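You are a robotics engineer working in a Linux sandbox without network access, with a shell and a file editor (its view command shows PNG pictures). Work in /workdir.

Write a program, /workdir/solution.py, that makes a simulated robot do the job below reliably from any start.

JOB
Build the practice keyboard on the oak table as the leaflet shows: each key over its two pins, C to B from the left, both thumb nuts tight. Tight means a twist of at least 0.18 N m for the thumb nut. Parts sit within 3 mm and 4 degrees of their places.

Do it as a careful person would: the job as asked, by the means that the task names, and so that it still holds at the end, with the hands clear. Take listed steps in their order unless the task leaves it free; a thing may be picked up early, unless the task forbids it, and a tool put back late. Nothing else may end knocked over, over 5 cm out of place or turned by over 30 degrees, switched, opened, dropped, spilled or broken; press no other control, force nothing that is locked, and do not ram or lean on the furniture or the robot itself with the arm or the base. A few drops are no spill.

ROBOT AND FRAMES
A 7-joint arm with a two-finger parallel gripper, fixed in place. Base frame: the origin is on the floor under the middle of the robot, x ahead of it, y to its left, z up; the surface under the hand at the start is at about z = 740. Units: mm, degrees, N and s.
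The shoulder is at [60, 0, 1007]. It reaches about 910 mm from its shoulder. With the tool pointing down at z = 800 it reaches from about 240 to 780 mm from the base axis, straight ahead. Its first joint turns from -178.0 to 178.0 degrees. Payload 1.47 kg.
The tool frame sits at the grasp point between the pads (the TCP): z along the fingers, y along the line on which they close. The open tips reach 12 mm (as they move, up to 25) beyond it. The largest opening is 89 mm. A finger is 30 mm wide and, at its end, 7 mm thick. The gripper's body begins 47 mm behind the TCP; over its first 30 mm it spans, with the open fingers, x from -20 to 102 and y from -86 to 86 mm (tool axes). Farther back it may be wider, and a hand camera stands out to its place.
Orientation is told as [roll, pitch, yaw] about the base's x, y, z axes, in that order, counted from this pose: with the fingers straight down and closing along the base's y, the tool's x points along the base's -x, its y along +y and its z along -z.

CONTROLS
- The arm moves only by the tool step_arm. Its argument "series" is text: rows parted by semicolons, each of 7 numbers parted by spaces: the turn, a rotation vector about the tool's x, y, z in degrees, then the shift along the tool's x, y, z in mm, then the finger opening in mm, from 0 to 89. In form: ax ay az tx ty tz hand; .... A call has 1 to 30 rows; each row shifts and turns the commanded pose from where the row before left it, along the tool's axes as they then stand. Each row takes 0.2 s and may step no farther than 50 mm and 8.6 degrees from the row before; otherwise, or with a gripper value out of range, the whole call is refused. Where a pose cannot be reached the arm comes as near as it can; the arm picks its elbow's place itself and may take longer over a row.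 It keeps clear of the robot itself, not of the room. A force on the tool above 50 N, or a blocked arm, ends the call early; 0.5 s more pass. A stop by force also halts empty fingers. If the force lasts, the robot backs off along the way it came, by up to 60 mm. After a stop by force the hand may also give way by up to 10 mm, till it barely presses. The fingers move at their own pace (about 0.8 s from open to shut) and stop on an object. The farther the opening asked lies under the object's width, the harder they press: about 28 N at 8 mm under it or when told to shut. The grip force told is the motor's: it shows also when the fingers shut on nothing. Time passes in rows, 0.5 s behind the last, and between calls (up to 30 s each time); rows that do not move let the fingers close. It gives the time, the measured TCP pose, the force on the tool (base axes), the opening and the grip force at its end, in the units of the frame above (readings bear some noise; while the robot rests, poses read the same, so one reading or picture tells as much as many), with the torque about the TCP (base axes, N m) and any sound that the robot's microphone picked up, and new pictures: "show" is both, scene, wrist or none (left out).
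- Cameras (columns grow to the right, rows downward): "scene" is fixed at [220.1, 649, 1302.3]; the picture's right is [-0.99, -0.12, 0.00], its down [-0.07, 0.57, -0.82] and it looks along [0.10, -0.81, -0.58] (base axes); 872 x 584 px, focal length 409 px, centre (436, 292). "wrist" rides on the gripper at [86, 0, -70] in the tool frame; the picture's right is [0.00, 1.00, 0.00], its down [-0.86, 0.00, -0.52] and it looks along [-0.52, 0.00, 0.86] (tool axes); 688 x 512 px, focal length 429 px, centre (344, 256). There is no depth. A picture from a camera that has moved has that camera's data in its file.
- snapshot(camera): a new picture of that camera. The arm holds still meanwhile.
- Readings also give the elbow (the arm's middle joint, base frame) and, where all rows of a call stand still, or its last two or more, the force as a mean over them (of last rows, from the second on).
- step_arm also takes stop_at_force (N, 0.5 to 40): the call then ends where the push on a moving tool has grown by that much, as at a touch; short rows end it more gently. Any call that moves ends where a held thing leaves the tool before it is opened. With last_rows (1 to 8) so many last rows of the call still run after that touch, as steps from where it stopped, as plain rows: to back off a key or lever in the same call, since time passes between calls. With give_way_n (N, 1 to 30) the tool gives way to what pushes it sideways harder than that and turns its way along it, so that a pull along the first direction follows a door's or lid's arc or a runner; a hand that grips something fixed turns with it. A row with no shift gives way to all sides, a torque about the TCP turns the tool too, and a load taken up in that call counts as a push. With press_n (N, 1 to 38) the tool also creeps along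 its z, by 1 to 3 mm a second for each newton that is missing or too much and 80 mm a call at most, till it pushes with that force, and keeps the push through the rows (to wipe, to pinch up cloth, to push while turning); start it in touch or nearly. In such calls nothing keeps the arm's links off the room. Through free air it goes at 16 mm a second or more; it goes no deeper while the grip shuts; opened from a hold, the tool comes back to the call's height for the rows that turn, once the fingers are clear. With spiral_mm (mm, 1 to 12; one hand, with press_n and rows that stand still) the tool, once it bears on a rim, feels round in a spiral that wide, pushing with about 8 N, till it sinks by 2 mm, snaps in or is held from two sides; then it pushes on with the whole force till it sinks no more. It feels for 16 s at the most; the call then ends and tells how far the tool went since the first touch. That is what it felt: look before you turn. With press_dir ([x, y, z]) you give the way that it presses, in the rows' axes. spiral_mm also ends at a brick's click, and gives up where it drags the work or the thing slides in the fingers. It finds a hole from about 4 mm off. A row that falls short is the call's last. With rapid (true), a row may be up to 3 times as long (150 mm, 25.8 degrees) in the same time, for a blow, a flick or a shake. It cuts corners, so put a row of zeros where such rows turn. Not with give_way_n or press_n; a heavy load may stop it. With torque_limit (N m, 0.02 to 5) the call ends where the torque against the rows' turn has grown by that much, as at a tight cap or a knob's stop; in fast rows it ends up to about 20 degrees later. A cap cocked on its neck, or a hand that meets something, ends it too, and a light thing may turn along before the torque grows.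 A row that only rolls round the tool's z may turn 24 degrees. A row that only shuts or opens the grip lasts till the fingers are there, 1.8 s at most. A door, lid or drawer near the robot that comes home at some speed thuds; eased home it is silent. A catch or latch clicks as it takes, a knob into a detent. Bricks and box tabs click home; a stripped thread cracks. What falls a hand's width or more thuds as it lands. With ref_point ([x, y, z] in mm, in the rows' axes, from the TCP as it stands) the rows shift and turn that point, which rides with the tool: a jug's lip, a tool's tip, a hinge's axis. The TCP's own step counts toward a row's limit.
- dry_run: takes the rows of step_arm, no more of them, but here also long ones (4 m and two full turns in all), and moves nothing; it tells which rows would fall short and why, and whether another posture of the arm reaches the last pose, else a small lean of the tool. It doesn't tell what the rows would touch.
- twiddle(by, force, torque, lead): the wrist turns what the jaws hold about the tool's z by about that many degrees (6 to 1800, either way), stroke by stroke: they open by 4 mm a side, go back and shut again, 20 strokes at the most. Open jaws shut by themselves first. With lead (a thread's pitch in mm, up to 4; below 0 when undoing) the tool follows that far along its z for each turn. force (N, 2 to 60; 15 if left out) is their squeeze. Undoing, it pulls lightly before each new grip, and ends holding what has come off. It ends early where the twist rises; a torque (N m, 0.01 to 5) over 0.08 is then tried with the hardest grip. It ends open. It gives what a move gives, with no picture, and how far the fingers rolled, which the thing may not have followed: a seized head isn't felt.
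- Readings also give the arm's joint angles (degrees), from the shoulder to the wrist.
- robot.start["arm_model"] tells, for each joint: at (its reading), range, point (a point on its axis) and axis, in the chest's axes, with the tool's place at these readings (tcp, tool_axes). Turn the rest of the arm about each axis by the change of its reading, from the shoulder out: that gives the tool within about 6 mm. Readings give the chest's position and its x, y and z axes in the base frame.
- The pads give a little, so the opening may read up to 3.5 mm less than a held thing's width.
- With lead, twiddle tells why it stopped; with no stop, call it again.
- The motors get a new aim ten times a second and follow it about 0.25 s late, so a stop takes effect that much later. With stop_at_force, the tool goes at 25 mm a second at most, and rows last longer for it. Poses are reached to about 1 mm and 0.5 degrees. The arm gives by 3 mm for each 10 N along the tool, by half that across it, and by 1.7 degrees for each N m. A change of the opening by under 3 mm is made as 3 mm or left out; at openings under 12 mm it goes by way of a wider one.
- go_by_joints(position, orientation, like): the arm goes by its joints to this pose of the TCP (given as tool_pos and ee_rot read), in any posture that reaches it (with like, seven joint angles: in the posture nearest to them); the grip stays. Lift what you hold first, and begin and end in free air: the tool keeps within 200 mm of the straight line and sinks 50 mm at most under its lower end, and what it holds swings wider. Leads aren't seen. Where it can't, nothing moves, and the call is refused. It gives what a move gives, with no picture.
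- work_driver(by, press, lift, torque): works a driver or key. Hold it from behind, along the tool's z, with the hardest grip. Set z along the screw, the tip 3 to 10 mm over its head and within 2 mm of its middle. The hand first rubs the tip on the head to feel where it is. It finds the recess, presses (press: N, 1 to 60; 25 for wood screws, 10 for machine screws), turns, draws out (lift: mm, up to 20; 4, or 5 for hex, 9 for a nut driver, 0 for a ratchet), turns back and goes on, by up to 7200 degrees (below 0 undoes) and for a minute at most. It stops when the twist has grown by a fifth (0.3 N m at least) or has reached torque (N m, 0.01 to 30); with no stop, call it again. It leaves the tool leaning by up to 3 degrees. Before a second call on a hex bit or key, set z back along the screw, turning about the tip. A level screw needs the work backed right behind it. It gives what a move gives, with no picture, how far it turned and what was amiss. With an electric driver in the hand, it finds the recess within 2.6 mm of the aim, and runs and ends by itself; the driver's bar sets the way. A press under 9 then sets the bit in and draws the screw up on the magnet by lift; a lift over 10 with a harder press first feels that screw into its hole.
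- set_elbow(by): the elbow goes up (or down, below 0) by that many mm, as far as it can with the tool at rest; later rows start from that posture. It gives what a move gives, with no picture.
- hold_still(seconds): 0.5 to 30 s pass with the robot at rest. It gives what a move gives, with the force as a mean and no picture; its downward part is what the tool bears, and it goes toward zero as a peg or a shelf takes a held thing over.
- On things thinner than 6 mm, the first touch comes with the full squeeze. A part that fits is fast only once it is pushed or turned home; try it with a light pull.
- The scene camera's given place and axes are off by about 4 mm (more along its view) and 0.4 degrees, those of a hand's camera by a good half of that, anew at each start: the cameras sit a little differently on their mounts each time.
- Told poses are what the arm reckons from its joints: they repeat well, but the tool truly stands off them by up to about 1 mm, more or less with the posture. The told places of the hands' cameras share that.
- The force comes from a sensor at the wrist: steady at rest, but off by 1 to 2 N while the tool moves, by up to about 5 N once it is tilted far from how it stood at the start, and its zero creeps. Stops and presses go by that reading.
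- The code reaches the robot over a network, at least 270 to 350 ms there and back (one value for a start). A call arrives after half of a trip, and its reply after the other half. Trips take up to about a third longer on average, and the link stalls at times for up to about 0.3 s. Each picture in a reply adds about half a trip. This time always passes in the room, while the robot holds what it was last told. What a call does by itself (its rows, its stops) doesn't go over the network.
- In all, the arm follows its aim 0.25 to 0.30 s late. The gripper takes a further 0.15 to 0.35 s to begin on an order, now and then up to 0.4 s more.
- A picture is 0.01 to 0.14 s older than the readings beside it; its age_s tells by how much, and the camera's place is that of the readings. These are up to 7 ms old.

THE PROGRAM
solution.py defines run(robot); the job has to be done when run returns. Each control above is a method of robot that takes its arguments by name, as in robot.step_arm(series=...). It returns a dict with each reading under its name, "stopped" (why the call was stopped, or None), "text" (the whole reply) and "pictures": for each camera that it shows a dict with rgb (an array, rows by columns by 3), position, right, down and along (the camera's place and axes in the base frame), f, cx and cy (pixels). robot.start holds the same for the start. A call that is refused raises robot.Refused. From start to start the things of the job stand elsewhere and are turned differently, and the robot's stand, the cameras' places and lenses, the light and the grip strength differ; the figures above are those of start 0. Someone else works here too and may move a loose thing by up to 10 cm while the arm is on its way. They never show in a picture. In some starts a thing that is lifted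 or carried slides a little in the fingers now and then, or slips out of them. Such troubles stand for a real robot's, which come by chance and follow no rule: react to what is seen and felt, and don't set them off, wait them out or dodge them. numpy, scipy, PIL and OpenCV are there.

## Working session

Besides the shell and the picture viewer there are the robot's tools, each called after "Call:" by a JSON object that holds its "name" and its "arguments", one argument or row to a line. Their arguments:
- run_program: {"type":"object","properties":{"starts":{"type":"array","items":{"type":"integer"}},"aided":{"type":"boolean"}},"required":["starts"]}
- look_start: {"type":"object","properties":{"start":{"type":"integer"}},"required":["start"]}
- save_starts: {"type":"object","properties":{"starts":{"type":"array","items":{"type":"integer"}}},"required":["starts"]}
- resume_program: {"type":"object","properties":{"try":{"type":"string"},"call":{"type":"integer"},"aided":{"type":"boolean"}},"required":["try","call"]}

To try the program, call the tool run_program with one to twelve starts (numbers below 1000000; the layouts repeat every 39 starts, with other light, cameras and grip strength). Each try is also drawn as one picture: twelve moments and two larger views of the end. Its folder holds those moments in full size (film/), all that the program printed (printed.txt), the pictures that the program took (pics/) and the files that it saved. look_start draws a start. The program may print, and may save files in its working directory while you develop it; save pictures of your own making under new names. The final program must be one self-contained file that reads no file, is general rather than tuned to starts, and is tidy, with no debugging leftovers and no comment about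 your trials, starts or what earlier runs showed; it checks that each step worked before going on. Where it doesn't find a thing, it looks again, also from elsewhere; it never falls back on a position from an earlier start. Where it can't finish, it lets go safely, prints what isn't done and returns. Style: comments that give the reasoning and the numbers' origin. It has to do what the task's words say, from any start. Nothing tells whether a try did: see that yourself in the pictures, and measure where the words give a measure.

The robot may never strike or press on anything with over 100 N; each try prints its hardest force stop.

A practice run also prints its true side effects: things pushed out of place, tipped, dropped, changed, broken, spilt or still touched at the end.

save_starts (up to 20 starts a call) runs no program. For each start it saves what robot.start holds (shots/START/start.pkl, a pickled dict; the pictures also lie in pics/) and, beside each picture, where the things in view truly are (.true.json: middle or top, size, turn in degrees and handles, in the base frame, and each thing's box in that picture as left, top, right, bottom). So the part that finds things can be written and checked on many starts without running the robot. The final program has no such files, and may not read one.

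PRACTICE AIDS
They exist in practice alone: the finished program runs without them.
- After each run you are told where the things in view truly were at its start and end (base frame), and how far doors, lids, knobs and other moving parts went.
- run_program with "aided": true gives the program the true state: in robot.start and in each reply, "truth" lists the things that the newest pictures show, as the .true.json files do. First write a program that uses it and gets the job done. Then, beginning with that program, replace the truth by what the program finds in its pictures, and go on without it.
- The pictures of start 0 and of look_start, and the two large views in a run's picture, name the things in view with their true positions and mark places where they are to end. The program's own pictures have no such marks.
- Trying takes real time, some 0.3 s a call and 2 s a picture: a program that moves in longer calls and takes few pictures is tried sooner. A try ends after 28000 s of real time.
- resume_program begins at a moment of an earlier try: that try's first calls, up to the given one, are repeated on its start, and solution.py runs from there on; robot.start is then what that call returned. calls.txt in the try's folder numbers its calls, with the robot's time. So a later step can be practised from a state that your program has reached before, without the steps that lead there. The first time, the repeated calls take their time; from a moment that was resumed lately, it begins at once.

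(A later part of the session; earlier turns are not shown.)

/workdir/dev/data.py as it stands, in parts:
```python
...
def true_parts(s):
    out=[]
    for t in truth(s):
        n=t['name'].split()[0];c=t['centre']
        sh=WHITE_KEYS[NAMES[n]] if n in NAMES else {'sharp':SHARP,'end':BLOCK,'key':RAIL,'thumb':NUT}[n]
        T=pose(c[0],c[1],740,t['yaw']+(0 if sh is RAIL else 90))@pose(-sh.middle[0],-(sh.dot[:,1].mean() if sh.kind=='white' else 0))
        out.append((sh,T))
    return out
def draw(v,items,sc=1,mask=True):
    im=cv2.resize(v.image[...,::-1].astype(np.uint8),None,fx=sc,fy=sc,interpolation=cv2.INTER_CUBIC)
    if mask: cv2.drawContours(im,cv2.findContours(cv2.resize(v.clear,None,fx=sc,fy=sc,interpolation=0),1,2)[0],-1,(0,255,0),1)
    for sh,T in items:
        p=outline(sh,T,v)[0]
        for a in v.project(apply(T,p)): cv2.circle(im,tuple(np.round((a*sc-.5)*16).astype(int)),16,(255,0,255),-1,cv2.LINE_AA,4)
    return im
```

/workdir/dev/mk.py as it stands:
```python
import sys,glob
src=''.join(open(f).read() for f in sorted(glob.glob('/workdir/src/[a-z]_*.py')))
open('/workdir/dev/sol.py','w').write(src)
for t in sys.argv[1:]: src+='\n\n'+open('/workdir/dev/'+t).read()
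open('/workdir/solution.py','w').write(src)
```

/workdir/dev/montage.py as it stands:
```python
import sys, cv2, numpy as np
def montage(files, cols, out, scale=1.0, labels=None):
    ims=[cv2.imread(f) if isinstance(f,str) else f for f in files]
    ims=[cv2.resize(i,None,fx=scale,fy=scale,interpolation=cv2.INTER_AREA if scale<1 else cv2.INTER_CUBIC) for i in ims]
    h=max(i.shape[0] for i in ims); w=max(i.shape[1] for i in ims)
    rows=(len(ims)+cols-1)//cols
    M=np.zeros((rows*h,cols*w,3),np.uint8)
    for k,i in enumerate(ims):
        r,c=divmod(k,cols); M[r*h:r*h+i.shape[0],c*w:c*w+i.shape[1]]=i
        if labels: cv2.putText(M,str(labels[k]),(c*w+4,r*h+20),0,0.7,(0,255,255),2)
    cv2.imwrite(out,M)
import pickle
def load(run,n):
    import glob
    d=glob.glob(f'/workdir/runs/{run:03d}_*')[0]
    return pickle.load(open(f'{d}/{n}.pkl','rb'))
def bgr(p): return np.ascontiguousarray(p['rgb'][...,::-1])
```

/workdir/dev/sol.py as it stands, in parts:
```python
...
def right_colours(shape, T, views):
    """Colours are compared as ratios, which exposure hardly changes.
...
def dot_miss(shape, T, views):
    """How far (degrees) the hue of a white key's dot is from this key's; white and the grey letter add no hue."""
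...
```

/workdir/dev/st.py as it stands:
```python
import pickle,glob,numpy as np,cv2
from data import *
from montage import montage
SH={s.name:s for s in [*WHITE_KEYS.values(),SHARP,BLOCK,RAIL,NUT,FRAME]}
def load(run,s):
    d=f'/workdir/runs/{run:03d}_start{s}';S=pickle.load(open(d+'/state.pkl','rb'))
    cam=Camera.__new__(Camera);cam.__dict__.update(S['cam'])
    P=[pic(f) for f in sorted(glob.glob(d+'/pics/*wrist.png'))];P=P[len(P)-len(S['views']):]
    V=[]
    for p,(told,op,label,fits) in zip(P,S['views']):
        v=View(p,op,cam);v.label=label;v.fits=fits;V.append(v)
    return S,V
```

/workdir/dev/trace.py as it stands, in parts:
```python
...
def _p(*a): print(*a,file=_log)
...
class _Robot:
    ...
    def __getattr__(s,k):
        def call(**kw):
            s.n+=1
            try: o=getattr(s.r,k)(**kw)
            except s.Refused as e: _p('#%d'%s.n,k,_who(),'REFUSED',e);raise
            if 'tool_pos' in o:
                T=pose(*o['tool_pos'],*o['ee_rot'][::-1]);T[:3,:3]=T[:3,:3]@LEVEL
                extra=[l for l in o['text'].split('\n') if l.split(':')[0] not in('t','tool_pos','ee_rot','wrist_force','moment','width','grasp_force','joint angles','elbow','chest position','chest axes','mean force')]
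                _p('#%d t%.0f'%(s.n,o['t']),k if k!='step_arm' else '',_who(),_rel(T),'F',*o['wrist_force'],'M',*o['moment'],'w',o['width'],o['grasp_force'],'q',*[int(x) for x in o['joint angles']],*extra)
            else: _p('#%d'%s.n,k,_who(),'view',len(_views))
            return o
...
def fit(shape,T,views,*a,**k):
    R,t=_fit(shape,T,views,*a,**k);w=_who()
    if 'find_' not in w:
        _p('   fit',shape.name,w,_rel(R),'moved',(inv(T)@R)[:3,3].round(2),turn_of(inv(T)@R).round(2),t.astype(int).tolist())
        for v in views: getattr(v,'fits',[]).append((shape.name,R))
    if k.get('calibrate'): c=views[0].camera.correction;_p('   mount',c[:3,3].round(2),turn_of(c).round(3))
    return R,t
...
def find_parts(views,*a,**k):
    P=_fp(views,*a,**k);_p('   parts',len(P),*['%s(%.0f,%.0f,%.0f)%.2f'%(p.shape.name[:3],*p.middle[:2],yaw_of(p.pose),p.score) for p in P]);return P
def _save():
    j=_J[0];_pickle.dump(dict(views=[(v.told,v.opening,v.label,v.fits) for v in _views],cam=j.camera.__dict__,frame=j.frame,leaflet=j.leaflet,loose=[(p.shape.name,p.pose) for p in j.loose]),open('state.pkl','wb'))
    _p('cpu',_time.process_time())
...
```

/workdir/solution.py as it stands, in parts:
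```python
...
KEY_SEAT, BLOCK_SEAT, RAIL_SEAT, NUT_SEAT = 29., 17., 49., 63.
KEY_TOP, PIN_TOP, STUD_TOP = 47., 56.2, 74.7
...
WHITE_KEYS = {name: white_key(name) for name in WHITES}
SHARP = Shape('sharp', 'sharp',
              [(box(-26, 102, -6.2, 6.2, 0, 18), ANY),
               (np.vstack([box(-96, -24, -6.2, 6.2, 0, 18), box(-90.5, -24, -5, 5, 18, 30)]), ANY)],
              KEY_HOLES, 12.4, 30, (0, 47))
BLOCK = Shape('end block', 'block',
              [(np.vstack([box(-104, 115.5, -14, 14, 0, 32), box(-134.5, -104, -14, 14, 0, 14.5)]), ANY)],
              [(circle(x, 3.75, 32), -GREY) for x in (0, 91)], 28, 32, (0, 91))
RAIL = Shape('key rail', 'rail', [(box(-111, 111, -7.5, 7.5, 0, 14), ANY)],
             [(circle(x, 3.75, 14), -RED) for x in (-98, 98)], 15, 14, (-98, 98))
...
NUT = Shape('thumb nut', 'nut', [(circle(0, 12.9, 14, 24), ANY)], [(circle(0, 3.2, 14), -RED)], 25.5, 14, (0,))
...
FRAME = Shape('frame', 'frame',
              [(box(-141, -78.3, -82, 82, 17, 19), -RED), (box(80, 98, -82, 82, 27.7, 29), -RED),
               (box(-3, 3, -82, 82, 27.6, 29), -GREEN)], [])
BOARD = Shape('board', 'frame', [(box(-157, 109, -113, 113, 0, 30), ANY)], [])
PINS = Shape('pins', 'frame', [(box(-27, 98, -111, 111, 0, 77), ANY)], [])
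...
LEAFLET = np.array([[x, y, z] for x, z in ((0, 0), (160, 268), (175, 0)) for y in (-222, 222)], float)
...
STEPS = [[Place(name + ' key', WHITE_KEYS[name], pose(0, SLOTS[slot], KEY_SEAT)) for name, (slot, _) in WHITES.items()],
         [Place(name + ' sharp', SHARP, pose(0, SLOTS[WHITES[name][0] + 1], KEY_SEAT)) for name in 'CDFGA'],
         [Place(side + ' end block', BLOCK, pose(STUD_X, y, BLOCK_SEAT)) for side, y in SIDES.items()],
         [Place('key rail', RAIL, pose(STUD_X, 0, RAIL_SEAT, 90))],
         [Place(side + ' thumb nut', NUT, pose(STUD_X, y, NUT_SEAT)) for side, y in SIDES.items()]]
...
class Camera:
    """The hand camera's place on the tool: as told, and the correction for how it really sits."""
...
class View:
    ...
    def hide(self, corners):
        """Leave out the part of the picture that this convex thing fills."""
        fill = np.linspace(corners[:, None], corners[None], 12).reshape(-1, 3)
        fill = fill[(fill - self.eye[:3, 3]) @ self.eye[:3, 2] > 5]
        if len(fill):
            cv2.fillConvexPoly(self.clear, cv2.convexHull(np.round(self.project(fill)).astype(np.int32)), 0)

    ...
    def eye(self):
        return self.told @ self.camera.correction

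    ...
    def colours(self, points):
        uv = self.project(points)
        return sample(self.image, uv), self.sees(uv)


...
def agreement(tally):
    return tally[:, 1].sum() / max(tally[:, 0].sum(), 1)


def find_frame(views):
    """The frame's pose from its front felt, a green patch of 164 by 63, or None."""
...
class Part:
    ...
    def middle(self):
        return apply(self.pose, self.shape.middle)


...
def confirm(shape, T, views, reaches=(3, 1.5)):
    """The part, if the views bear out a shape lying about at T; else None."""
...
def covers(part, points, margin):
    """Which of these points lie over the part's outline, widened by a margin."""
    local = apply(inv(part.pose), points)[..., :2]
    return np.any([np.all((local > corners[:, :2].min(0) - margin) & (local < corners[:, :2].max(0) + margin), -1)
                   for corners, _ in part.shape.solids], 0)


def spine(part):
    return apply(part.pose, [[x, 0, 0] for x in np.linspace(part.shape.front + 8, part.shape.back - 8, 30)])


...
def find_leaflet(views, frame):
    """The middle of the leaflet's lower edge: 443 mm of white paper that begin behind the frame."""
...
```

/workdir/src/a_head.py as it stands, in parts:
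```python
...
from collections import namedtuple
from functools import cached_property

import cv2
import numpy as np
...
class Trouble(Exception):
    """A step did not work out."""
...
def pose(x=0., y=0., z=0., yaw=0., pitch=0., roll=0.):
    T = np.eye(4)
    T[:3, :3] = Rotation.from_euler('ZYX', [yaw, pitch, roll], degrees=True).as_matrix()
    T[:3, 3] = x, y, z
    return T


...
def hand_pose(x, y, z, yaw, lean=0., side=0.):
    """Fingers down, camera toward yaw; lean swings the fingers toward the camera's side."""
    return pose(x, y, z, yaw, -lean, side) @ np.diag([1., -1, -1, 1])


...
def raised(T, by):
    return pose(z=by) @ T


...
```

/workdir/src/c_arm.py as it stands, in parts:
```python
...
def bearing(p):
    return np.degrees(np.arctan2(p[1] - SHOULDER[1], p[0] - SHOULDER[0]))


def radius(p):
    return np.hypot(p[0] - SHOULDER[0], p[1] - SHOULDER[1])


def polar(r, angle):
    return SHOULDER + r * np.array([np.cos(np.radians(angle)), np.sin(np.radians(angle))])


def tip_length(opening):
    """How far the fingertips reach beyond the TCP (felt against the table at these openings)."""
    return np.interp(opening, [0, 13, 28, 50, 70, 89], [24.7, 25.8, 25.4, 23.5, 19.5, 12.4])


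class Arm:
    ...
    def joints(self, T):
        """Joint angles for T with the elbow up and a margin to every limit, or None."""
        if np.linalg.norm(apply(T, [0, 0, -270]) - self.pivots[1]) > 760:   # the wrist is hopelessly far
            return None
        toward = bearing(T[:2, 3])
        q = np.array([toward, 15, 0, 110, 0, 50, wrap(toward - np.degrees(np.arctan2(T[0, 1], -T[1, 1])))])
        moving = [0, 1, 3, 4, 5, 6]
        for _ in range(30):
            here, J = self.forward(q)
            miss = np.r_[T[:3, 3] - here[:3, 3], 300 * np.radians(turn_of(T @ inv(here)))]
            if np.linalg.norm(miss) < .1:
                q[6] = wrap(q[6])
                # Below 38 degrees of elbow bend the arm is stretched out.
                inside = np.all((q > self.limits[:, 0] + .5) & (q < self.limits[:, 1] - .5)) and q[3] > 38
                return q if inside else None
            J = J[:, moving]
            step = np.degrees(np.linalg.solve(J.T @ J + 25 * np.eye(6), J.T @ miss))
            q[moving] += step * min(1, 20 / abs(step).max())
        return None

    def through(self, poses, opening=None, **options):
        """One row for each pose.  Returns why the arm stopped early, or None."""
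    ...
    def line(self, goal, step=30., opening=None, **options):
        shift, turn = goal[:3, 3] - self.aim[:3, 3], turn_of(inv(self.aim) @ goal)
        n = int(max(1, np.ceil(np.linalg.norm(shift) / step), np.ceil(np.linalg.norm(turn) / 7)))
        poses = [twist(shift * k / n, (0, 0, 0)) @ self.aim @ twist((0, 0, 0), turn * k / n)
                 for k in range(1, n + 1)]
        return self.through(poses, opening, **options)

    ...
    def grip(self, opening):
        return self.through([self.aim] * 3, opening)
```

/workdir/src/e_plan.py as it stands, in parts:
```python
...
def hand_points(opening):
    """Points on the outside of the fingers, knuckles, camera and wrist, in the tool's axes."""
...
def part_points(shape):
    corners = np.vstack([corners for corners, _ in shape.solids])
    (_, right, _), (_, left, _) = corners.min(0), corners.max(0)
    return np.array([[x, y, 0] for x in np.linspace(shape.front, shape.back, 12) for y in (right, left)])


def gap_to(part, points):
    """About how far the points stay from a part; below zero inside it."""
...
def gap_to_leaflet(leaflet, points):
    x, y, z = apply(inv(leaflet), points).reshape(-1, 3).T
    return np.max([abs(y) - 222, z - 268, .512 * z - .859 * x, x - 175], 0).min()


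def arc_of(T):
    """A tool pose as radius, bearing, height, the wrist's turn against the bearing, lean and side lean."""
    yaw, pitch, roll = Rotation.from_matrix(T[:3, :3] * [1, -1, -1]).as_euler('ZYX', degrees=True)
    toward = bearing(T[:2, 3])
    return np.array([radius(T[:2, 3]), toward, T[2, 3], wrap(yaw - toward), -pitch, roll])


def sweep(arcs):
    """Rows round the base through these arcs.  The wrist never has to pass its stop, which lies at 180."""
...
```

```bash
cd /workdir/src; sed -i 's/self.pivots\[1\]) > 760:   # the wrist is hopelessly far/self.pivots[1]) > 725:   # the arm'"'"'s length up to there/' c_arm.py
cat > f_job.py <<'E'
# ---------------------------------------------------------------- the job

Hold = namedtuple('Hold', 'places tips opening pins lowest')
# places: where along the part the fingers go; they then pass between the rows of pins and leave the holes in view.
# tips: the fingertips' height over the part's underside.  opening: round the part, to take it and to leave it.
# pins: the top of what the part goes over.  lowest: the fingertips stay above the neighbours, whose top this is.
HOLDS = {'white': Hold((-26, 23), 7, 20, PIN_TOP, KEY_TOP),
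         'sharp': Hold((-26, 23), 7, 20, PIN_TOP, KEY_TOP),
         'block': Hold((37, -20), 20, 35, STUD_TOP, KEY_TOP),
         'rail': Hold((20,), 5, 22, STUD_TOP, KEY_TOP + 12),
         'nut': Hold((0,), 3, 35, STUD_TOP, NUT_SEAT)}
Grasp = namedtuple('Grasp', 'tool opening')   # the tool's pose on the part, and the opening round it
CARRY = 96.         # a carried part's underside over the table, clear of the studs
LOOK_OPENING = 50.  # leaves a part in view between the fingers
IN_HAND = np.array([10, .5, 3, .5, 3, .3])   # the pads leave a part free only to slide and tip between them


class Job:
    def __init__(self, robot):
        self.robot, self.arm = robot, Arm(robot)
        self.camera = Camera(robot.start['pictures']['wrist'], self.arm.at)
        self.frame = self.leaflet = None
        self.loose = []     # the parts on the table
        self.spots = []     # where long parts have lain: known to be bare table
        self.held = None    # the part in the fingers, with its pose on the tool
        self.todo = [list(step) for step in STEPS]

    # ---- moving

    def room(self, points, ignore=None):
        """The least gap between these points and anything known."""
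        points = points.reshape(-1, 3)
        gaps = [radius(points.T).min() - 90]
        if self.leaflet is not None:
            gaps.append(gap_to_leaflet(self.leaflet, points) - 5)
        if self.frame is not None:
            gaps += [gap_to(Part(shape, self.frame), points) for shape in (BOARD, PINS)]
        return min(gaps + [gap_to(part, points) for part in self.loose if part is not ignore])

    def can_reach(self, *poses):
        return all(abs(arc_of(T)[3]) < 168 and self.arm.joints(T) is not None for T in poses)

    def travel(self, goal, opening=None):
        """Swing to a pose, if need be by way of a nearer or higher arc."""
        arm = self.arm
        body = hand_points(max(arm.width, opening or 0))
        if self.held:
            body = np.vstack([body, apply(self.held.pose, part_points(self.held.shape))])
        start, end = arc_of(arm.aim), arc_of(goal)
        routes = [[start, end]]
        for up in (0, 80, 200):
            for r in (650, 570, 490, 410, 330):
                z = max(start[2], end[2]) + up
                routes.append([start, np.r_[r, start[1], z, start[3:]], np.r_[r, end[1], z, end[3:]], end])
        needed = min(15, *(self.room(apply(T, body)) - 1 for T in (arm.aim, goal)))
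        for route in routes:
            poses = sweep(route)
            if self.room(np.array([apply(T, body) for T in poses])) > needed \
                    and all(arm.joints(T) is not None for T in poses[1::3]):
                break
        else:
            raise Trouble('there is no free way for the hand')
        stopped = arm.through(poses + [goal], opening)
        if stopped:
            raise Trouble(stopped)

    def move(self, goal, step=15, opening=None):
        stopped = self.arm.line(goal, step, opening)
        if stopped:
            raise Trouble(stopped)

    def feel(self, goal, step, force):
        """Move straight and gently.  False if something was in the way."""
        return not self.arm.line(goal, step, stop_at_force=force)

    # ---- looking

    def look(self):
        view = View(self.robot.snapshot(camera='wrist')['pictures']['wrist'], self.arm.width, self.camera)
        if self.leaflet is not None:
            view.hide(apply(self.leaflet, LEAFLET))
        return view

    def overlook(self, r, toward):
        """A picture straight down.  Farther out the hand goes higher, to pass over the leaflet."""
        T = hand_pose(0, 0, 0, toward, 31 if r > 450 else 22)
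        T[:3, 3] = np.r_[polar(r, toward), np.interp(r, (380, 600), (1100, 1170))] \
            - T[:3, :3] @ self.camera.on_tool[:3, 3]
        self.travel(T, 89)
        return self.look()

    def look_round(self):
        toward = bearing(self.frame[:2, 3])
        return [self.overlook(690, toward + turn) for turn in (-42, -14, 14, 42)] \
            + [self.overlook(390, toward + turn) for turn in (58, 29, 0, -29, -58)]

    def survey(self):
        """Find the frame, learn how the camera sits, and find the leaflet and the parts."""
        views = []
        for r, toward in [(420, b) for b in (15, 50, -20, 85, -55)] + [(690, b) for b in range(-50, 100, 28)]:
            views.append(self.overlook(r, toward))
            self.frame = find_frame(views)
            if self.frame is not None:
                break
        else:
            raise Trouble('the frame is not to be seen')
        views += self.look_round()
        self.leaflet = find_leaflet(views, self.frame)
        if self.leaflet is None:
            raise Trouble('the leaflet is not to be seen')
        for view in views:
            view.hide(apply(self.leaflet, LEAFLET))
        self.calibrate(views)
        self.update(views)

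    def calibrate(self, views):
        """Views of the felts from all sides show how the camera sits; those from where keys go in place the frame."""
        close = []
        for x, y, z, yaw in ((-30, -20, 180, -100), (-30, 20, 180, 100), (0, 45, 120, 0), (0, -45, 120, 0)):
            self.travel(self.frame @ hand_pose(x, y, z, yaw), 89)
            close.append(self.look())
        leeway = [10, 10, 1, 1e-3, 1e-3, 5]
        frame, tally = fit(FRAME, self.frame, views + close, leeway, (20, 10, 5, 3, 1.5), calibrate=True)
        frame, tally = fit(FRAME, frame, close[2:], leeway, (2, 1.5))
        if agreement(tally) < .7:
            raise Trouble('the frame cannot be measured')
        self.frame = frame

    def update(self, views):
        """Take the parts that these views show in place of those remembered there."""
        found = find_parts(views, self.frame)
        for part in self.loose:
            in_view = any(view.colours(spine(part))[1].all() for view in views)
            if not in_view and not any(covers(other, spine(part), 2).any() for other in found):
                found.append(part)
        self.loose = found

    # ---- taking a part

    def upright_grasp(self, part, ignore=None):
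        """A grasp with which the part can be set in, or None."""
        hold, options = HOLDS[part.shape.kind], []
        turns = {'rail': (0, 180), 'nut': range(0, 360, 30)}.get(part.shape.kind, (0,))
        for rank, x in enumerate(hold.places):
            for turn in turns:
                tool = pose(yaw=turn) @ hand_pose(x, 0, hold.tips + tip_length(part.shape.width), 0)
                T = part.pose @ tool
                gap = self.room(apply(T, hand_points(hold.opening)), ignore or part)
                if gap > 0 and self.can_reach(T, raised(T, CARRY)):
                    options.append((min(gap, 4) - rank - abs(arc_of(T)[3]) / 200, Grasp(tool, hold.opening)))
        return max(options, key=lambda option: option[0])[1] if options else None

    def free_spot(self, part, tool):
        """A pose in which the part, held with this grasp, can be laid down and then be taken upright; or None."""
        options = []
        for spot in self.spots:
            for turn in (0, 180):
                lying = Part(part.shape, spot @ pose(yaw=turn) @ pose(-part.shape.middle[0]))
                T = lying.pose @ tool
                gap = self.room(np.vstack([apply(lying.pose, part_points(part.shape)), apply(T, hand_points(35))]), part)
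                if gap > 3 and self.can_reach(T, raised(T, CARRY)) and self.upright_grasp(lying, part):
                    options.append((min(gap, 15) - abs(arc_of(T)[3]) / 10, lying.pose))
        return max(options, key=lambda option: option[0])[1] if options else None

    def take(self, part, grasp):
        """Look closely, grip and lift."""
        arm, shape = self.arm, part.shape
        self.travel(part.pose @ grasp.tool @ pose(z=-CARRY), LOOK_OPENING)
        seen = confirm(shape, part.pose, [self.look()], (8, 4, 2, 1.5))
        if seen is None:
            raise Trouble(f'the {shape.name} is not where it was')
        part.pose = seen.pose
        T = part.pose @ grasp.tool
        self.move(T @ pose(z=-50), opening=grasp.opening)
        self.move(T @ pose(z=-36))
        if not self.feel(T, 3, 5):
            raise Trouble(f'the fingers met something at the {shape.name}')
        arm.grip(0)
        if not grasp.opening - 16 < arm.width < grasp.opening - 3:
            raise Trouble(f'the {shape.name} is not in the fingers')
        self.loose.remove(part)
        if shape.kind in ('white', 'block'):
            self.spots.append(part.pose @ pose(shape.middle[0]))
        self.held = Part(shape, inv(grasp.tool))
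        self.move(raised(T, 40))
        self.move(raised(T, 40) @ pose(z=40 - CARRY))

    def lay_down(self, place):
        """Lay the held part on the table in this pose."""
        arm, T = self.arm, place @ inv(self.held.pose)
        self.travel(raised(T, CARRY))
        self.move(raised(T, 25))
        self.feel(raised(T, -2), 2, 3)
        arm.grip(arm.width + 8)
        self.loose.append(Part(self.held.shape, place))
        self.held = None
        self.move(arm.aim @ pose(z=-CARRY))

    def bring_near(self, part):
        """Move a part that cannot be taken upright to a spot where it can."""
        for grasp in any_grasps(part.shape):
            T = part.pose @ grasp.tool
            if self.can_reach(T, raised(T, 40), T @ pose(z=-CARRY)) \
                    and self.room(apply(T, hand_points(grasp.opening)), part) > 1:
                spot = self.free_spot(part, grasp.tool)
                if spot is not None:
                    self.take(part, grasp)
                    return self.lay_down(spot)
        raise Trouble(f'the {part.shape.name} cannot be reached')

    def fetch(self, shape):
        """End with a part of this shape upright in the fingers."""
        parts = sorted((part for part in self.loose if part.shape is shape), key=lambda part: radius(part.middle))
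        if not parts:
            raise Trouble(f'no {shape.name} is to be seen')
        for part in parts:
            grasp = self.upright_grasp(part)
            if grasp:
                return self.take(part, grasp)
        self.bring_near(parts[0])
        return self.fetch(shape)

    # ---- setting it in

    def measure(self):
        """Learn how the part sits in the fingers now."""
        view, shape, best = self.look(), self.held.shape, (0, None)
        for slide in (0, -6, 6, -12, 12):
            T, tally = fit(shape, view.tool @ self.held.pose @ pose(slide), [view], IN_HAND, (16, 8, 4, 2))
            best = max(best, (min(agreement(tally), agreement(tally[len(shape.solids):])), T), key=lambda b: b[0])
            if best[0] > .6:
                break
        if best[0] < .4:
            raise Trouble(f'the {shape.name} cannot be made out in the fingers')
        self.held.pose = inv(view.tool) @ best[1]

    def come_over(self, goal):
        """Bring the held part to just over the pins.  It comes down in steps, each of which corrects the last."""
        height = HOLDS[self.held.shape.kind].pins - goal[2, 3] + self.frame[2, 3]
        self.move(raised(goal, height + 12) @ inv(self.held.pose))
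        self.measure()
        for gap in (9, 6.5, 4.5, 2.5):
            self.move(raised(goal, height + gap) @ inv(self.held.pose))
        return height

    def set_in(self, shape, goal):
        arm, hold = self.arm, HOLDS[shape.kind]
        for x, y in ((0, 0), (0, .8), (0, -.8), (1, 0), (-1, 0), (0, 1.6), (0, -1.6)):
            height = self.come_over(goal @ pose(x, y))
            T = goal @ pose(x, y) @ inv(self.held.pose)
            above = max(self.frame[2, 3] + hold.lowest + 1.5 + tip_length(arm.width) - T[2, 3], .5)
            if self.feel(raised(T, max(height - 4, above)), 1, 3) and self.feel(raised(T, above), 2, 3.5):
                break
        else:
            raise Trouble(f'the {shape.name} does not go over its pins')
        arm.grip(hold.opening - 2)
        self.held = None
        self.move(raised(arm.aim, 25))
        self.move(raised(arm.aim, 35), opening=89)
        self.look()

    def screw_on(self, goal):
        raise Trouble('nuts')

    def install(self, place):
        goal = self.frame @ place.pose
        self.fetch(place.shape)
        self.travel(raised(goal, CARRY - place.pose[2, 3]) @ inv(self.held.pose))
        if place.shape is NUT:
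            self.screw_on(goal)
        else:
            self.set_in(place.shape, goal)

    def build(self):
        for step in self.todo:
            while step:
                self.install(step[0])
                step.pop(0)


def run(robot):
    job = Job(robot)
    try:
        job.survey()
        job.build()
    except Trouble as trouble:
        print(trouble)
E
cat >> e_plan.py <<'E'
def any_grasps(shape):
    """Grasps that will do to carry a part, the upright ones near its middle first.

    Leaning the hand adds up to 150 mm of reach.  Sideways it may lean 30 degrees at the most: a key that the
    pads have tipped by less than 35 falls back on its underside.
    """
    options = []
    for corners, _ in shape.solids:
        (front, right, _), (back, left, top) = corners.min(0), corners.max(0)
        edges = [np.linspace([front, y, top], [back, y, top], int(back - front)) for y in (right, left)]
        for x, turn, lean, side in product(np.linspace(front + 11, back - 11, int(back - front) // 30 + 1),
                                           (0, 180), (0, 15, 30, 45), range(-30, 31, 5)):
            slant = np.radians(abs(side))
            width = (left - right) * np.cos(slant) + (top - 6) * np.sin(slant)
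            tool = hand_pose(x, (left + right) / 2, top / 2 + 3, turn, lean, side)
            fingers = hand_points(width + 8)
            tool = tool @ pose(z=(apply(tool, fingers)[:, 2].min() - 2.5) / -tool[2, 2])
            # Both pads have to cover 12 mm of a top edge.
            covered = min(((abs(p[:, 0]) < 15) & (p[:, 2] < tip_length(width) - 3)).sum()
                          for p in (apply(inv(tool), edge) for edge in edges))
            if covered >= 12 and gap_to(Part(shape, np.eye(4)), apply(tool, fingers)) > 1:
                options.append((3 * abs(side) + lean + abs(x) / 3, Grasp(tool, width + 8)))
    return [grasp for _, grasp in sorted(options, key=lambda option: option[0])]


E
python - <<'E'
def sub(f,a,b,n=1):
    s=open(f).read();assert a in s,(f,a);open(f,'w').write(s.replace(a,b,n))
sub('a_head.py','from functools import cached_property\n','from functools import cached_property\nfrom itertools import product\n')
sub('f_job.py',"Grasp = namedtuple('Grasp', 'tool opening')   # the tool's pose on the part, and the opening round it\n","")
sub('e_plan.py',"def any_grasps","Grasp = namedtuple('Grasp', 'tool opening')   # the tool's pose on the part, and the opening round it\n\n\ndef any_grasps")
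E
cd ../dev; python - <<'E'
s=open('trace.py').read()
s=s.replace("'chest axes','mean force')]","'chest axes','mean force') and 'joints allow' not in l]\n                extra=[l[:110] for l in extra]")
s=s.replace("def _save():","""_states={}
def _state(j):
    P=lambda p:(p.shape.name,p.pose.tolist())
    return dict(cam={k:v.tolist() for k,v in j.camera.__dict__.items()},frame=j.frame.tolist(),leaflet=j.leaflet.tolist(),loose=[P(p) for p in j.loose],spots=[T.tolist() for T in j.spots],held=P(j.held) if j.held else None,todo=[[p.name for p in st] for st in j.todo],opening=j.arm.opening,aim=j.arm.aim.tolist())
_in=Job.install
def _in2(s,place,*a):
    _p('==',place.name,'at call',s.robot.n);_states[s.robot.n]=_state(s);return _in(s,place,*a)
Job.install=_in2
def _save():
    _pickle.dump(_states,open('jobs.pkl','wb'))""")
s=s.replace("s.n=0","s.n=globals().get('_N0',0)")
open('trace.py','w').write(s)
E
cat > res.py <<'E'
# usage: res.py RUN START CALL [tails]  -> solution.py that resumes from the job state saved at that call
import sys,pickle,subprocess,numpy as np
run,s,call=map(int,sys.argv[1:4])
S=pickle.load(open(f'/workdir/runs/{run:03d}_start{s}/jobs.pkl','rb'))[call]
st=pickle.load(open(f'/workdir/shots/{s%39}/start.pkl','rb'))
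A={k:st[k] for k in('arm_model','chest axes','chest position')}
open('/workdir/dev/_res.py','w').write(f'''
_N0={call};_S={S!r};_A={A!r}
def _resume_init(s,robot):
    robot.start={{**robot.start,**_A}}
    SH={{x.name:x for x in [*WHITE_KEYS.values(),SHARP,BLOCK,RAIL,NUT]}}
    P=lambda p:Part(SH[p[0]],np.array(p[1]))
    real=Camera.__init__;Camera.__init__=lambda c,*a:c.__dict__.update({{k:np.array(v) for k,v in _S['cam'].items()}})
    robot.start['pictures']={{'wrist':None}};_real_init(s,robot)
    s.frame,s.leaflet=np.array(_S['frame']),np.array(_S['leaflet']);s.loose=[P(p) for p in _S['loose']]
    s.spots=[np.array(T) for T in _S['spots']];s.held=_S['held'] and P(_S['held'])
    s.todo=[[p for p in st if p.name in sum(_S['todo'],[])] for st in STEPS];s.arm.opening=_S['opening'];s.arm.aim=np.array(_S['aim'])
_real_init=Job.__init__;Job.__init__=_resume_init;Job.survey=lambda s:None
''')
subprocess.run(['python','/workdir/dev/mk.py','_res.py',*sys.argv[4:],'trace.py'])
E
python mk.py trace.py; python -c "
from data import *
import time
for sh in (WHITE_KEYS['D'],SHARP,BLOCK,RAIL,NUT):
    t=time.time();G=any_grasps(sh);print(sh.name,len(G),time.time()-t,G[0].tool[:3,3].round(1),G[0].opening,max(abs(arc_of(g.tool)[5]) for g in G))
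"
```

```text
D key 528 0.11940908432006836 [ 1.   0.  28.1] 20.4 25.0
sharp 642 0.11244344711303711 [11.5  0.  28.1] 20.4 30.000000000000004
end block 912 0.12379646301269531 [-9.5  0.  27.2] 36.0 30.000000000000004
key rail 314 0.09984302520751953 [-14.3   0.   28. ] 23.0 15.000000000000009
thumb nut 18 0.011620044708251953 [-1.9  0.  27.4] 33.8 9.999999999999998
```

Call:
{"name": "run_program", "arguments": {
  "starts": [1]
}}

```text
start 1: the program ran to its end; ended at 461 s after 272 calls; force stops 0; side effects: none; picture: runs/009_start1/film.png
truly, at the start (base frame, mm): red dot key middle [479.0, 404.0, 749.0], turned -4.0 degrees; orange dot key middle [669.0, 419.0, 749.0], turned -8.0 degrees; yellow dot key middle [306.0, 432.0, 749.0], turned -4.0 degrees; green dot key middle [540.0, 416.0, 749.0], turned 0.0 degrees; blue dot key middle [376.0, 403.0, 749.0], turned -3.0 degrees; purple dot key middle [599.0, 435.0, 749.0], turned 2.0 degrees; pink dot key middle [424.0, 412.0, 749.0], turned 1.0 degrees; sharp key middle [322.0, -148.0, 755.0], turned 174.0 degrees; sharp key middle [363.0, -126.0, 755.0], turned -180.0 degrees; sharp key middle [399.0, -144.0, 755.0], turned 178.0 degrees; sharp key middle [447.0, -131.0, 755.0], turned -172.0 degrees; sharp key middle [492.0, -126.0, 755.0], turned -180.0 degrees; end block middle [542.0, -148.0, 756.0], turned -178.0 degrees; end block middle [608.0, -153.0, 756.0], turned -6.0 degrees; key rail middle [307.0, 164.0, 747.0], turned -87.0 degrees; thumb nut middle [314.0, -293.0, 747.0], turned -100.0 degrees
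truly, at the end (base frame, mm): red dot key middle [498.0, 191.0, 778.0], turned -90.0 degrees; orange dot key middle [497.0, 167.0, 778.0], turned -90.0 degrees; yellow dot key middle [498.0, 144.0, 778.0], turned -90.0 degrees; green dot key middle [498.0, 121.0, 778.0], turned -90.0 degrees; blue dot key middle [498.0, 97.0, 778.0], turned -90.0 degrees; purple dot key middle [498.0, 74.0, 778.0], turned -90.0 degrees; pink dot key middle [498.0, 50.0, 778.0], turned -90.0 degrees; sharp key middle [523.0, 181.0, 784.0], turned -90.0 degrees; sharp key middle [363.0, -126.0, 755.0], turned -180.0 degrees; sharp key middle [523.0, 153.0, 784.0], turned -90.0 degrees; sharp key middle [523.0, 112.0, 784.0], turned -90.0 degrees; sharp key middle [524.0, 85.0, 784.0], turned -90.0 degrees; end block middle [542.0, -148.0, 756.0], turned -178.0 degrees; end block middle [608.0, -153.0, 756.0], turned -6.0 degrees; key rail middle [307.0, 164.0, 747.0], turned -87.0 degrees; thumb nut middle [314.0, -293.0, 747.0], turned -100.0 degrees
no sharp is to be seen
```

```bash
cd /workdir/dev; cat > tr.sh <<'E'
#!/bin/bash
# tr.sh RUN START FROM_PATTERN N
f=$(printf "/workdir/runs/%03d_start%s/trace.txt" $1 $2)
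grep -m1 -A${4:-30} -- "$3" $f | grep -v "snapshot" | sed 's/<install//; s/<build//; s/line<move/mv/; s/line<feel/feel/; s/<fetch//g' | cut -c1-${5:-175}
E
chmod +x tr.sh; grep "parts " ../runs/009_start1/trace.txt; grep "mount\|fit frame" ../runs/009_start1/trace.txt; ./tr.sh 9 1 "== D key" 40; python -c "
from st import *
S,V=load(9,1)
montage([draw(v,true_parts(1)) for v in V if v.label=='overlook'][6:],2,'/workdir/view/m1.png',1)"
```

```text
   parts 16 key(306,164,93)0.98 C k(474,404,86)0.89 end(608,-153,83)0.84 sha(448,-130,-81)0.82 F k(535,416,90)0.82 sha(399,-144,-92)0.81 end(542,-147,-88)0.79 D k(669,419,82)0.73 sha(493,-125,-90)0.70 E k(310,432,86)0.69 B k(429,412,91)0.67 G k(375,403,87)0.66 A k(600,435,92)0.63 sha(322,-147,-97)0.60 thu(438,-281,-0)1.00 thu(314,-292,-0)1.00
   fit frame calibrate<survey (0.59 1.06 0.10 | -0.18 -0.00 0.00) moved [0.59 1.06 0.1 ] [ 0.   -0.   -0.18] [[817, 807], [399, 396], [693, 620]]
   mount [-0.62  1.23 -5.8 ] [ 0.193 -0.143  0.149]
   fit frame calibrate<survey (0.61 1.09 0.15 | -0.15 -0.00 0.00) moved [0.02 0.03 0.05] [ 0.   -0.    0.03] [[182, 182], [86, 86], [188, 175]]
== D key at call 49
#50 t96  travel<take<bring_near (148.51 293.05 123.35 | 82.09 -14.90 0.10) F 0.3 0.0 -0.2 M 0.01 0.04 0.02 w 49.5 0.0 q 15 59 32 53 -17 62 -44
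   fit D key confirm<take<bring_near (151.68 320.63 -0.15 | 81.98 0.00 0.00) moved [-0.64  0.58  0.  ] [0.  0.  0.1] [[120, 120], [58, 45], [14, 14], [18, 18]]
#52 t98  mv<take (148.93 303.35 80.55 | 82.09 -14.90 0.10) F 0.0 0.4 0.1 M -0.06 -0.01 0.0 w 20.5 0.1 q 17 63 31 52 -18 59 -44
#53 t99  mv<take (149.34 307.55 65.35 | 82.09 -14.90 0.10) F 0.3 0.4 -0.8 M -0.04 0.04 0.02 w 20.5 0.1 q 18 65 30 50 -18 58 -44
#54 t102  feel<take (151.46 316.64 30.75 | 82.09 -14.90 0.10) F 0.2 0.3 -0.3 M -0.03 0.02 0.02 w 20.5 0.1 q 20 71 29 45 -19 57 -44
#55 t104  grip<take<bring_near (150.96 317.04 30.55 | 82.19 -15.40 -0.10) F 0.2 0.3 -0.3 M -0.03 0.04 0.02 w 12.1 27.4 q 19 70 29 47 -19 56 -44
#56 t106  mv<take (150.16 317.05 70.35 | 81.69 -14.90 0.00) F 0.4 0.4 -1.0 M -0.06 0.05 0.02 w 12.1 27.6 q 20 67 30 46 -18 60 -43
#57 t107  mv<take (149.03 301.45 124.75 | 82.09 -15.00 0.00) F 0.2 0.3 -1.9 M 0.0 0.03 0.0 w 12.1 28.0 q 17 60 31 49 -17 64 -44
#58 t110  travel<lay_down<bring_near (-44.97 303.34 127.75 | 85.49 -14.90 0.20) F 0.4 -0.1 -0.8 M -0.01 0.06 0.02 w 12.1 27.6 q 5 29 42 107 -13 39 -34
#59 t112  mv<lay_down (-44.37 304.24 56.25 | 85.59 -15.30 0.00) F 0.1 0.2 -1.0 M -0.04 0.02 0.01 w 12.1 27.7 q 9 36 36 109 -19 30 -32
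#60 t116  feel<lay_down (-44.67 302.94 30.55 | 85.59 -15.40 0.00) F 0.3 0.0 0.0 M 0.06 0.05 0.01 w 12.1 28.0 q 10 39 34 109 -20 27 -31 stopped in row 14: the force on the tool
#61 t117  grip<lay_down<bring_near (-44.97 302.84 30.55 | 85.59 -15.10 -0.10) F 0.2 0.4 -0.4 M -0.04 0.03 0.02 w 19.6 0.1 q 10 39 34 109 -20 27 -31
#62 t120  mv<lay_down (-47.22 277.14 122.85 | 85.59 -15.10 -0.10) F 0.0 0.5 -0.4 M -0.05 0.01 0.0 w 19.6 0.1 q 0 26 43 113 -11 37 -37
#63 t121  travel<take (-47.02 281.44 128.85 | 85.59 0.10 0.20) F 0.0 0.2 -0.3 M -0.02 0.0 0.0 w 49.5 0.0 q 13 31 36 98 -21 58 -28
   fit D key confirm<take (-45.31 307.67 -0.15 | 85.55 0.00 0.00) moved [0.51 0.28 0.  ] [ 0.    0.   -0.01] [[100, 100], [60, 52], [14, 14], [20, 20]]
#65 t123  mv<take (-47.21 282.14 82.45 | 85.59 0.20 -0.10) F -0.1 0.2 -0.1 M -0.03 -0.01 0.0 w 19.6 0.0 q 15 34 34 100 -24 52 -25
#66 t124  mv<take (-47.51 281.64 69.05 | 85.59 0.20 -0.20) F 0.0 -0.1 -0.3 M 0.02 0.0 -0.01 w 19.6 0.2 q 15 36 33 100 -25 50 -25
#67 t128  feel<take (-47.71 282.04 32.35 | 85.59 0.00 0.30) F 0.0 0.2 -0.2 M -0.02 0.01 0.02 w 19.6 0.1 q 16 39 31 101 -27 47 -24
#68 t130  grip<take (-47.71 282.24 32.55 | 85.49 -0.10 0.30) F 0.1 0.3 -0.2 M -0.01 0.0 -0.01 w 12.3 27.4 q 16 39 31 101 -26 47 -24
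#69 t131  mv<take (-47.12 280.64 72.55 | 85.49 0.00 0.30) F -0.1 0.0 -1.4 M -0.03 -0.01 0.0 w 12.3 28.2 q 15 35 33 100 -24 51 -26
#70 t133  mv<take (-47.31 282.44 128.45 | 85.49 0.30 -0.10) F -0.2 0.1 -1.2 M -0.04 -0.02 0.0 w 12.3 27.5 q 14 30 35 97 -21 58 -27
#71 t136  travel (-26.29 46.70 127.85 | -0.11 -0.10 -0.00) F -0.1 0.1 -1.0 M -0.02 0.02 0.0 w 12.1 27.4 q 1 7 20 126 -3 47 23
#72 t138  mv<come_over (-25.58 47.40 100.65 | -0.01 -0.10 -0.00) F -0.1 0.1 -0.9 M -0.01 0.02 0.0 w 12.1 28.3 q 1 10 19 127 -5 42 24
   fit D key measure<come_over<set_in (-0.34 47.49 68.88 | 0.06 0.15 0.04) moved [-0.23  0.06  0.64] [-0.02  0.31  0.03] [[85, 85], [1, 1], [24, 24], [32, 32]]
#74 t139  mv<come_over (-26.29 46.40 97.45 | -0.01 -0.30 0.40) F 0.0 0.0 -1.2 M 0.0 0.03 0.0 w 12.1 27.9 q 1 10 19 128 -4 41 24
#75 t140  mv<come_over (-26.19 46.70 95.15 | -0.01 -0.70 0.10) F -0.2 0.1 -1.0 M -0.01 -0.01 0.0 w 12.1 27.6 q 1 10 19 128 -5 41 25
#76 t141  mv<come_over (-25.79 46.60 92.75 | -0.01 -0.60 0.10) F -0.1 0.2 -1.0 M -0.02 0.01 0.0 w 12.1 27.7 q 1 10 19 128 -5 40 25
#77 t142  mv<come_over (-25.69 46.60 90.95 | -0.01 -0.30 -0.30) F 0.0 0.1 -1.0 M -0.02 0.02 0.0 w 12.1 27.6 q 1 11 19 128 -6 41 25
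#78 t144  feel<set_in (-25.88 47.40 83.35 | -0.01 -0.10 -0.00) F -0.2 -0.2 -1.1 M 0.01 -0.01 0.0 w 12.1 27.9 q 2 12 19 128 -6 40 25
#79 t146  feel<set_in (-26.09 46.50 74.25 | -0.01 -0.10 -0.00) F 0.0 0.2 -1.1 M 0.0 0.03 0.0 w 12.1 27.4 q 2 13 19 128 -7 38 26
#80 t148  grip<set_in (-25.99 46.50 74.35 | -0.01 -0.10 -0.00) F -0.2 0.1 -0.3 M -0.01 -0.02 0.0 w 18.5 0.0 q 2 13 19 128 -7 38 26
#81 t149  mv<set_in (-25.99 46.60 98.75 | -0.01 -0.20 -0.00) F -0.3 0.1 -0.5 M -0.02 -0.04 -0.01 w 18.5 0.1 q 1 10 19 127 -5 42 24
#82 t151  mv<set_in (-26.39 46.30 134.05 | -0.11 -0.30 -0.00) F 0.0 0.1 -0.5 M 0.0 0.01 -0.01 w 88.9 0.2 q 1 6 19 126 -3 47 23
== E key at call 83
#84 t155  travel<take (-211.06 309.37 129.15 | 86.09 -0.10 0.20) F 0.2 0.1 -0.5 M -0.01 0.02 0.0 w 49.9 0.0 q 18 16 43 118 -14 50 -16
```

View /workdir/view/m1.png

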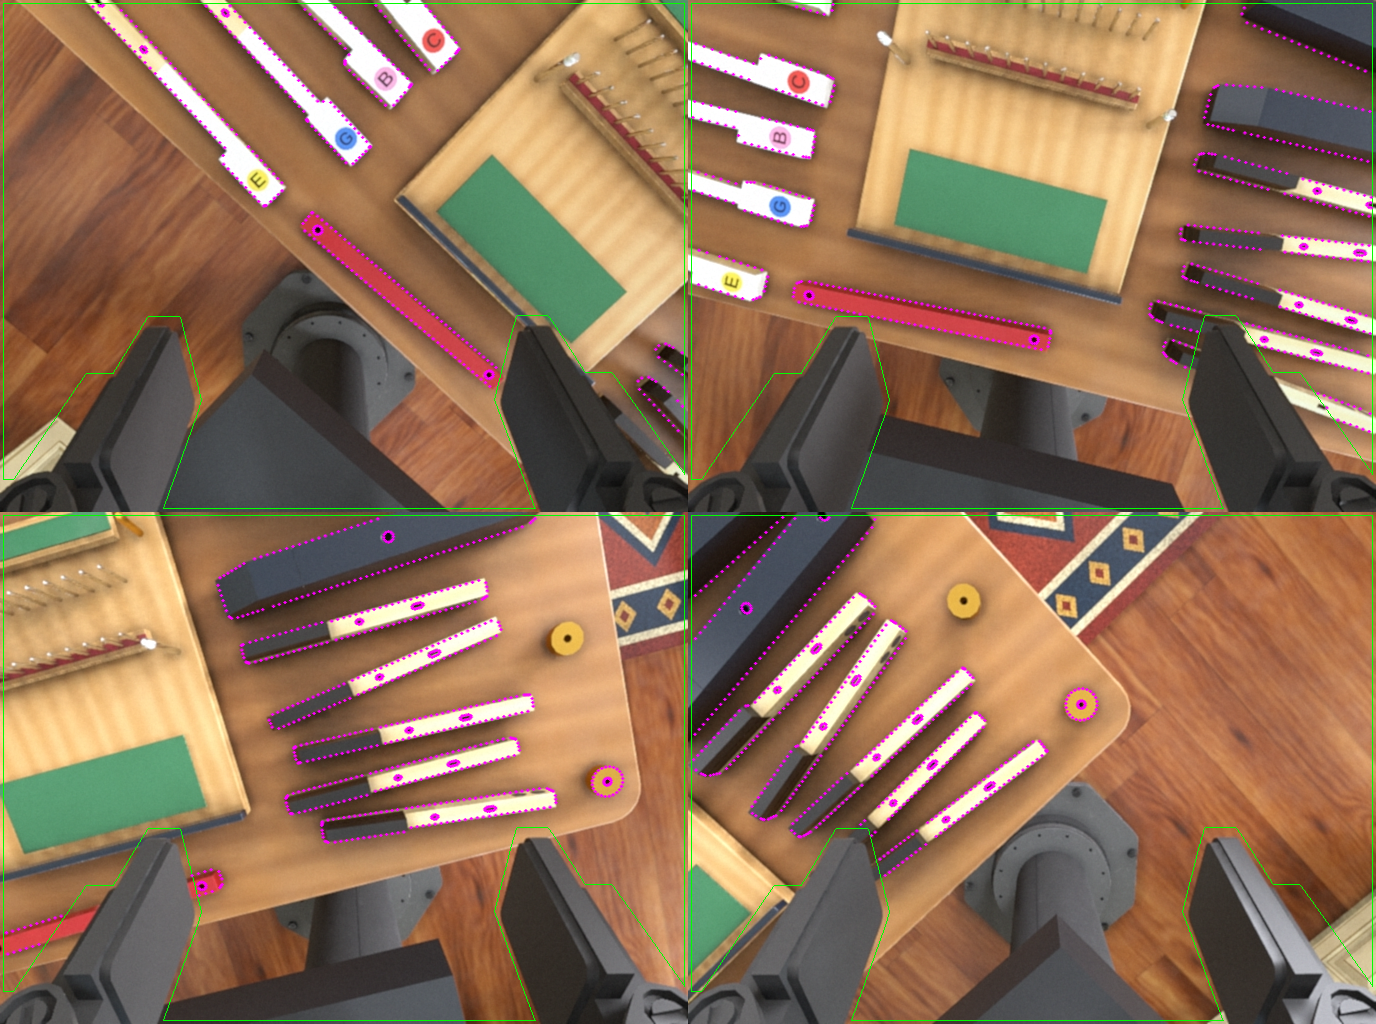

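```bash
cd /workdir/dev; cat dtest.py | head -30; python -c "
from st import *
S,V=load(9,1);V=[v for v in V if v.label=='overlook']
for sh,T in true_parts(1):
    near=[v for v in V if v.colours(spine(Part(sh,T)))[1].any()]
    R,t=fit(sh,T,near,reaches=(4,2,1.5));print(sh.name,T[:2,3].round(),t.astype(int).tolist(),right_colours(sh,R,near),round(dot_miss(sh,R,near)) if sh.kind=='white' else '')
"
```

```text
from data import *
from montage import *
import time,sys
ims=[]
for s in S7:
  V=views(7,s);F=find_frame(V);F,_=fit(FRAME,F,V,reaches=(6,3,1.5),calibrate=True)
  t=time.time();L=find_leaflet(V,F);[v.hide(apply(L,LEAFLET)) for v in V];P=find_parts(V,F);tr=true_parts(s);msg=[];errs=[]
  for p in P:
    m=[(sh,T) for sh,T in tr if np.linalg.norm(Part(sh,T).middle-p.middle)<9 and sh is p.shape and (sh in(NUT,RAIL) or abs(wrap(yaw_of(T)-yaw_of(p.pose)))<3)]
    if m: tr=[x for x in tr if x[1] is not m[0][1]];errs.append(np.linalg.norm(Part(*m[0]).middle-p.middle))
    else: msg.append(f'+{p.shape.name}{p.middle[:2].round()} {p.score:.2f}')
  Lf=inv(F)@L
  print(s,'%.1fs'%(time.time()-t),'err %.1f'%max(errs),'minscore',[(p.shape.name,round(float(p.score),2)) for p in sorted(P,key=lambda p:p.score)[:3]],msg,'MISS',[sh.name for sh,T in tr],'leaf',Lf[:2,3].round(),round(yaw_of(Lf)))
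  c,_=mosaic(V,grid(F@pose(z=750),np.arange(420,-300,-2.),np.arange(600,-600,-2.)));im=c[...,::-1].astype(np.uint8).copy()
  px=lambda X:tuple(int(k) for k in ((np.array([600,420])-apply(inv(F),X)[1::-1])/2))
  cv2.line(im,px(apply(L,[0,-221,0])),px(apply(L,[0,221,0])),(0,0,255),2)
  for p in P: cv2.line(im,px(spine(p)[0]),px(spine(p)[-1]),(255,0,255),2)
  ims.append(im)
montage(ims,3,'../view/m1.png',1,S7)
C key [476. 428.] [[153, 136], [108, 98], [8, 8], [14, 14]] True 2
D key [672. 442.] [[134, 134], [58, 43], [16, 16], [20, 20]] True 2
E key [312. 455.] [[176, 127], [101, 81], [24, 22], [13, 13]] True 5
F key [535. 439.] [[120, 113], [61, 49], [12, 12], [20, 20]] True 5
G key [376. 426.] [[197, 135], [121, 96], [24, 22], [10, 10]] True 4
A key [600. 458.] [[135, 104], [61, 42], [16, 16], [20, 20]] True 8
B key [429. 435.] [[173, 135], [150, 122], [14, 11], [10, 10]] True 17
sharp [ 322. -145.] [[130, 121], [82, 50], [16, 16], [24, 24]] True 
sharp [ 363. -123.] [[177, 152], [82, 45], [24, 24], [38, 38]] True 
sharp [ 399. -141.] [[176, 149], [141, 115], [32, 32], [44, 44]] True 
sharp [ 447. -128.] [[181, 162], [140, 115], [32, 30], [44, 41]] True 
sharp [ 492. -123.] [[198, 139], [129, 107], [32, 28], [49, 44]] True 
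end block [ 542. -157.] [[381, 301], [47, 30], [19, 10]] True 
end block [ 609. -144.] [[182, 154], [12, 7], [24, 14]] True 
key rail [307. 164.] [[315, 312], [48, 41], [48, 48]] True 
thumb nut [ 314. -293.] [[48, 48], [24, 24]] True 
```

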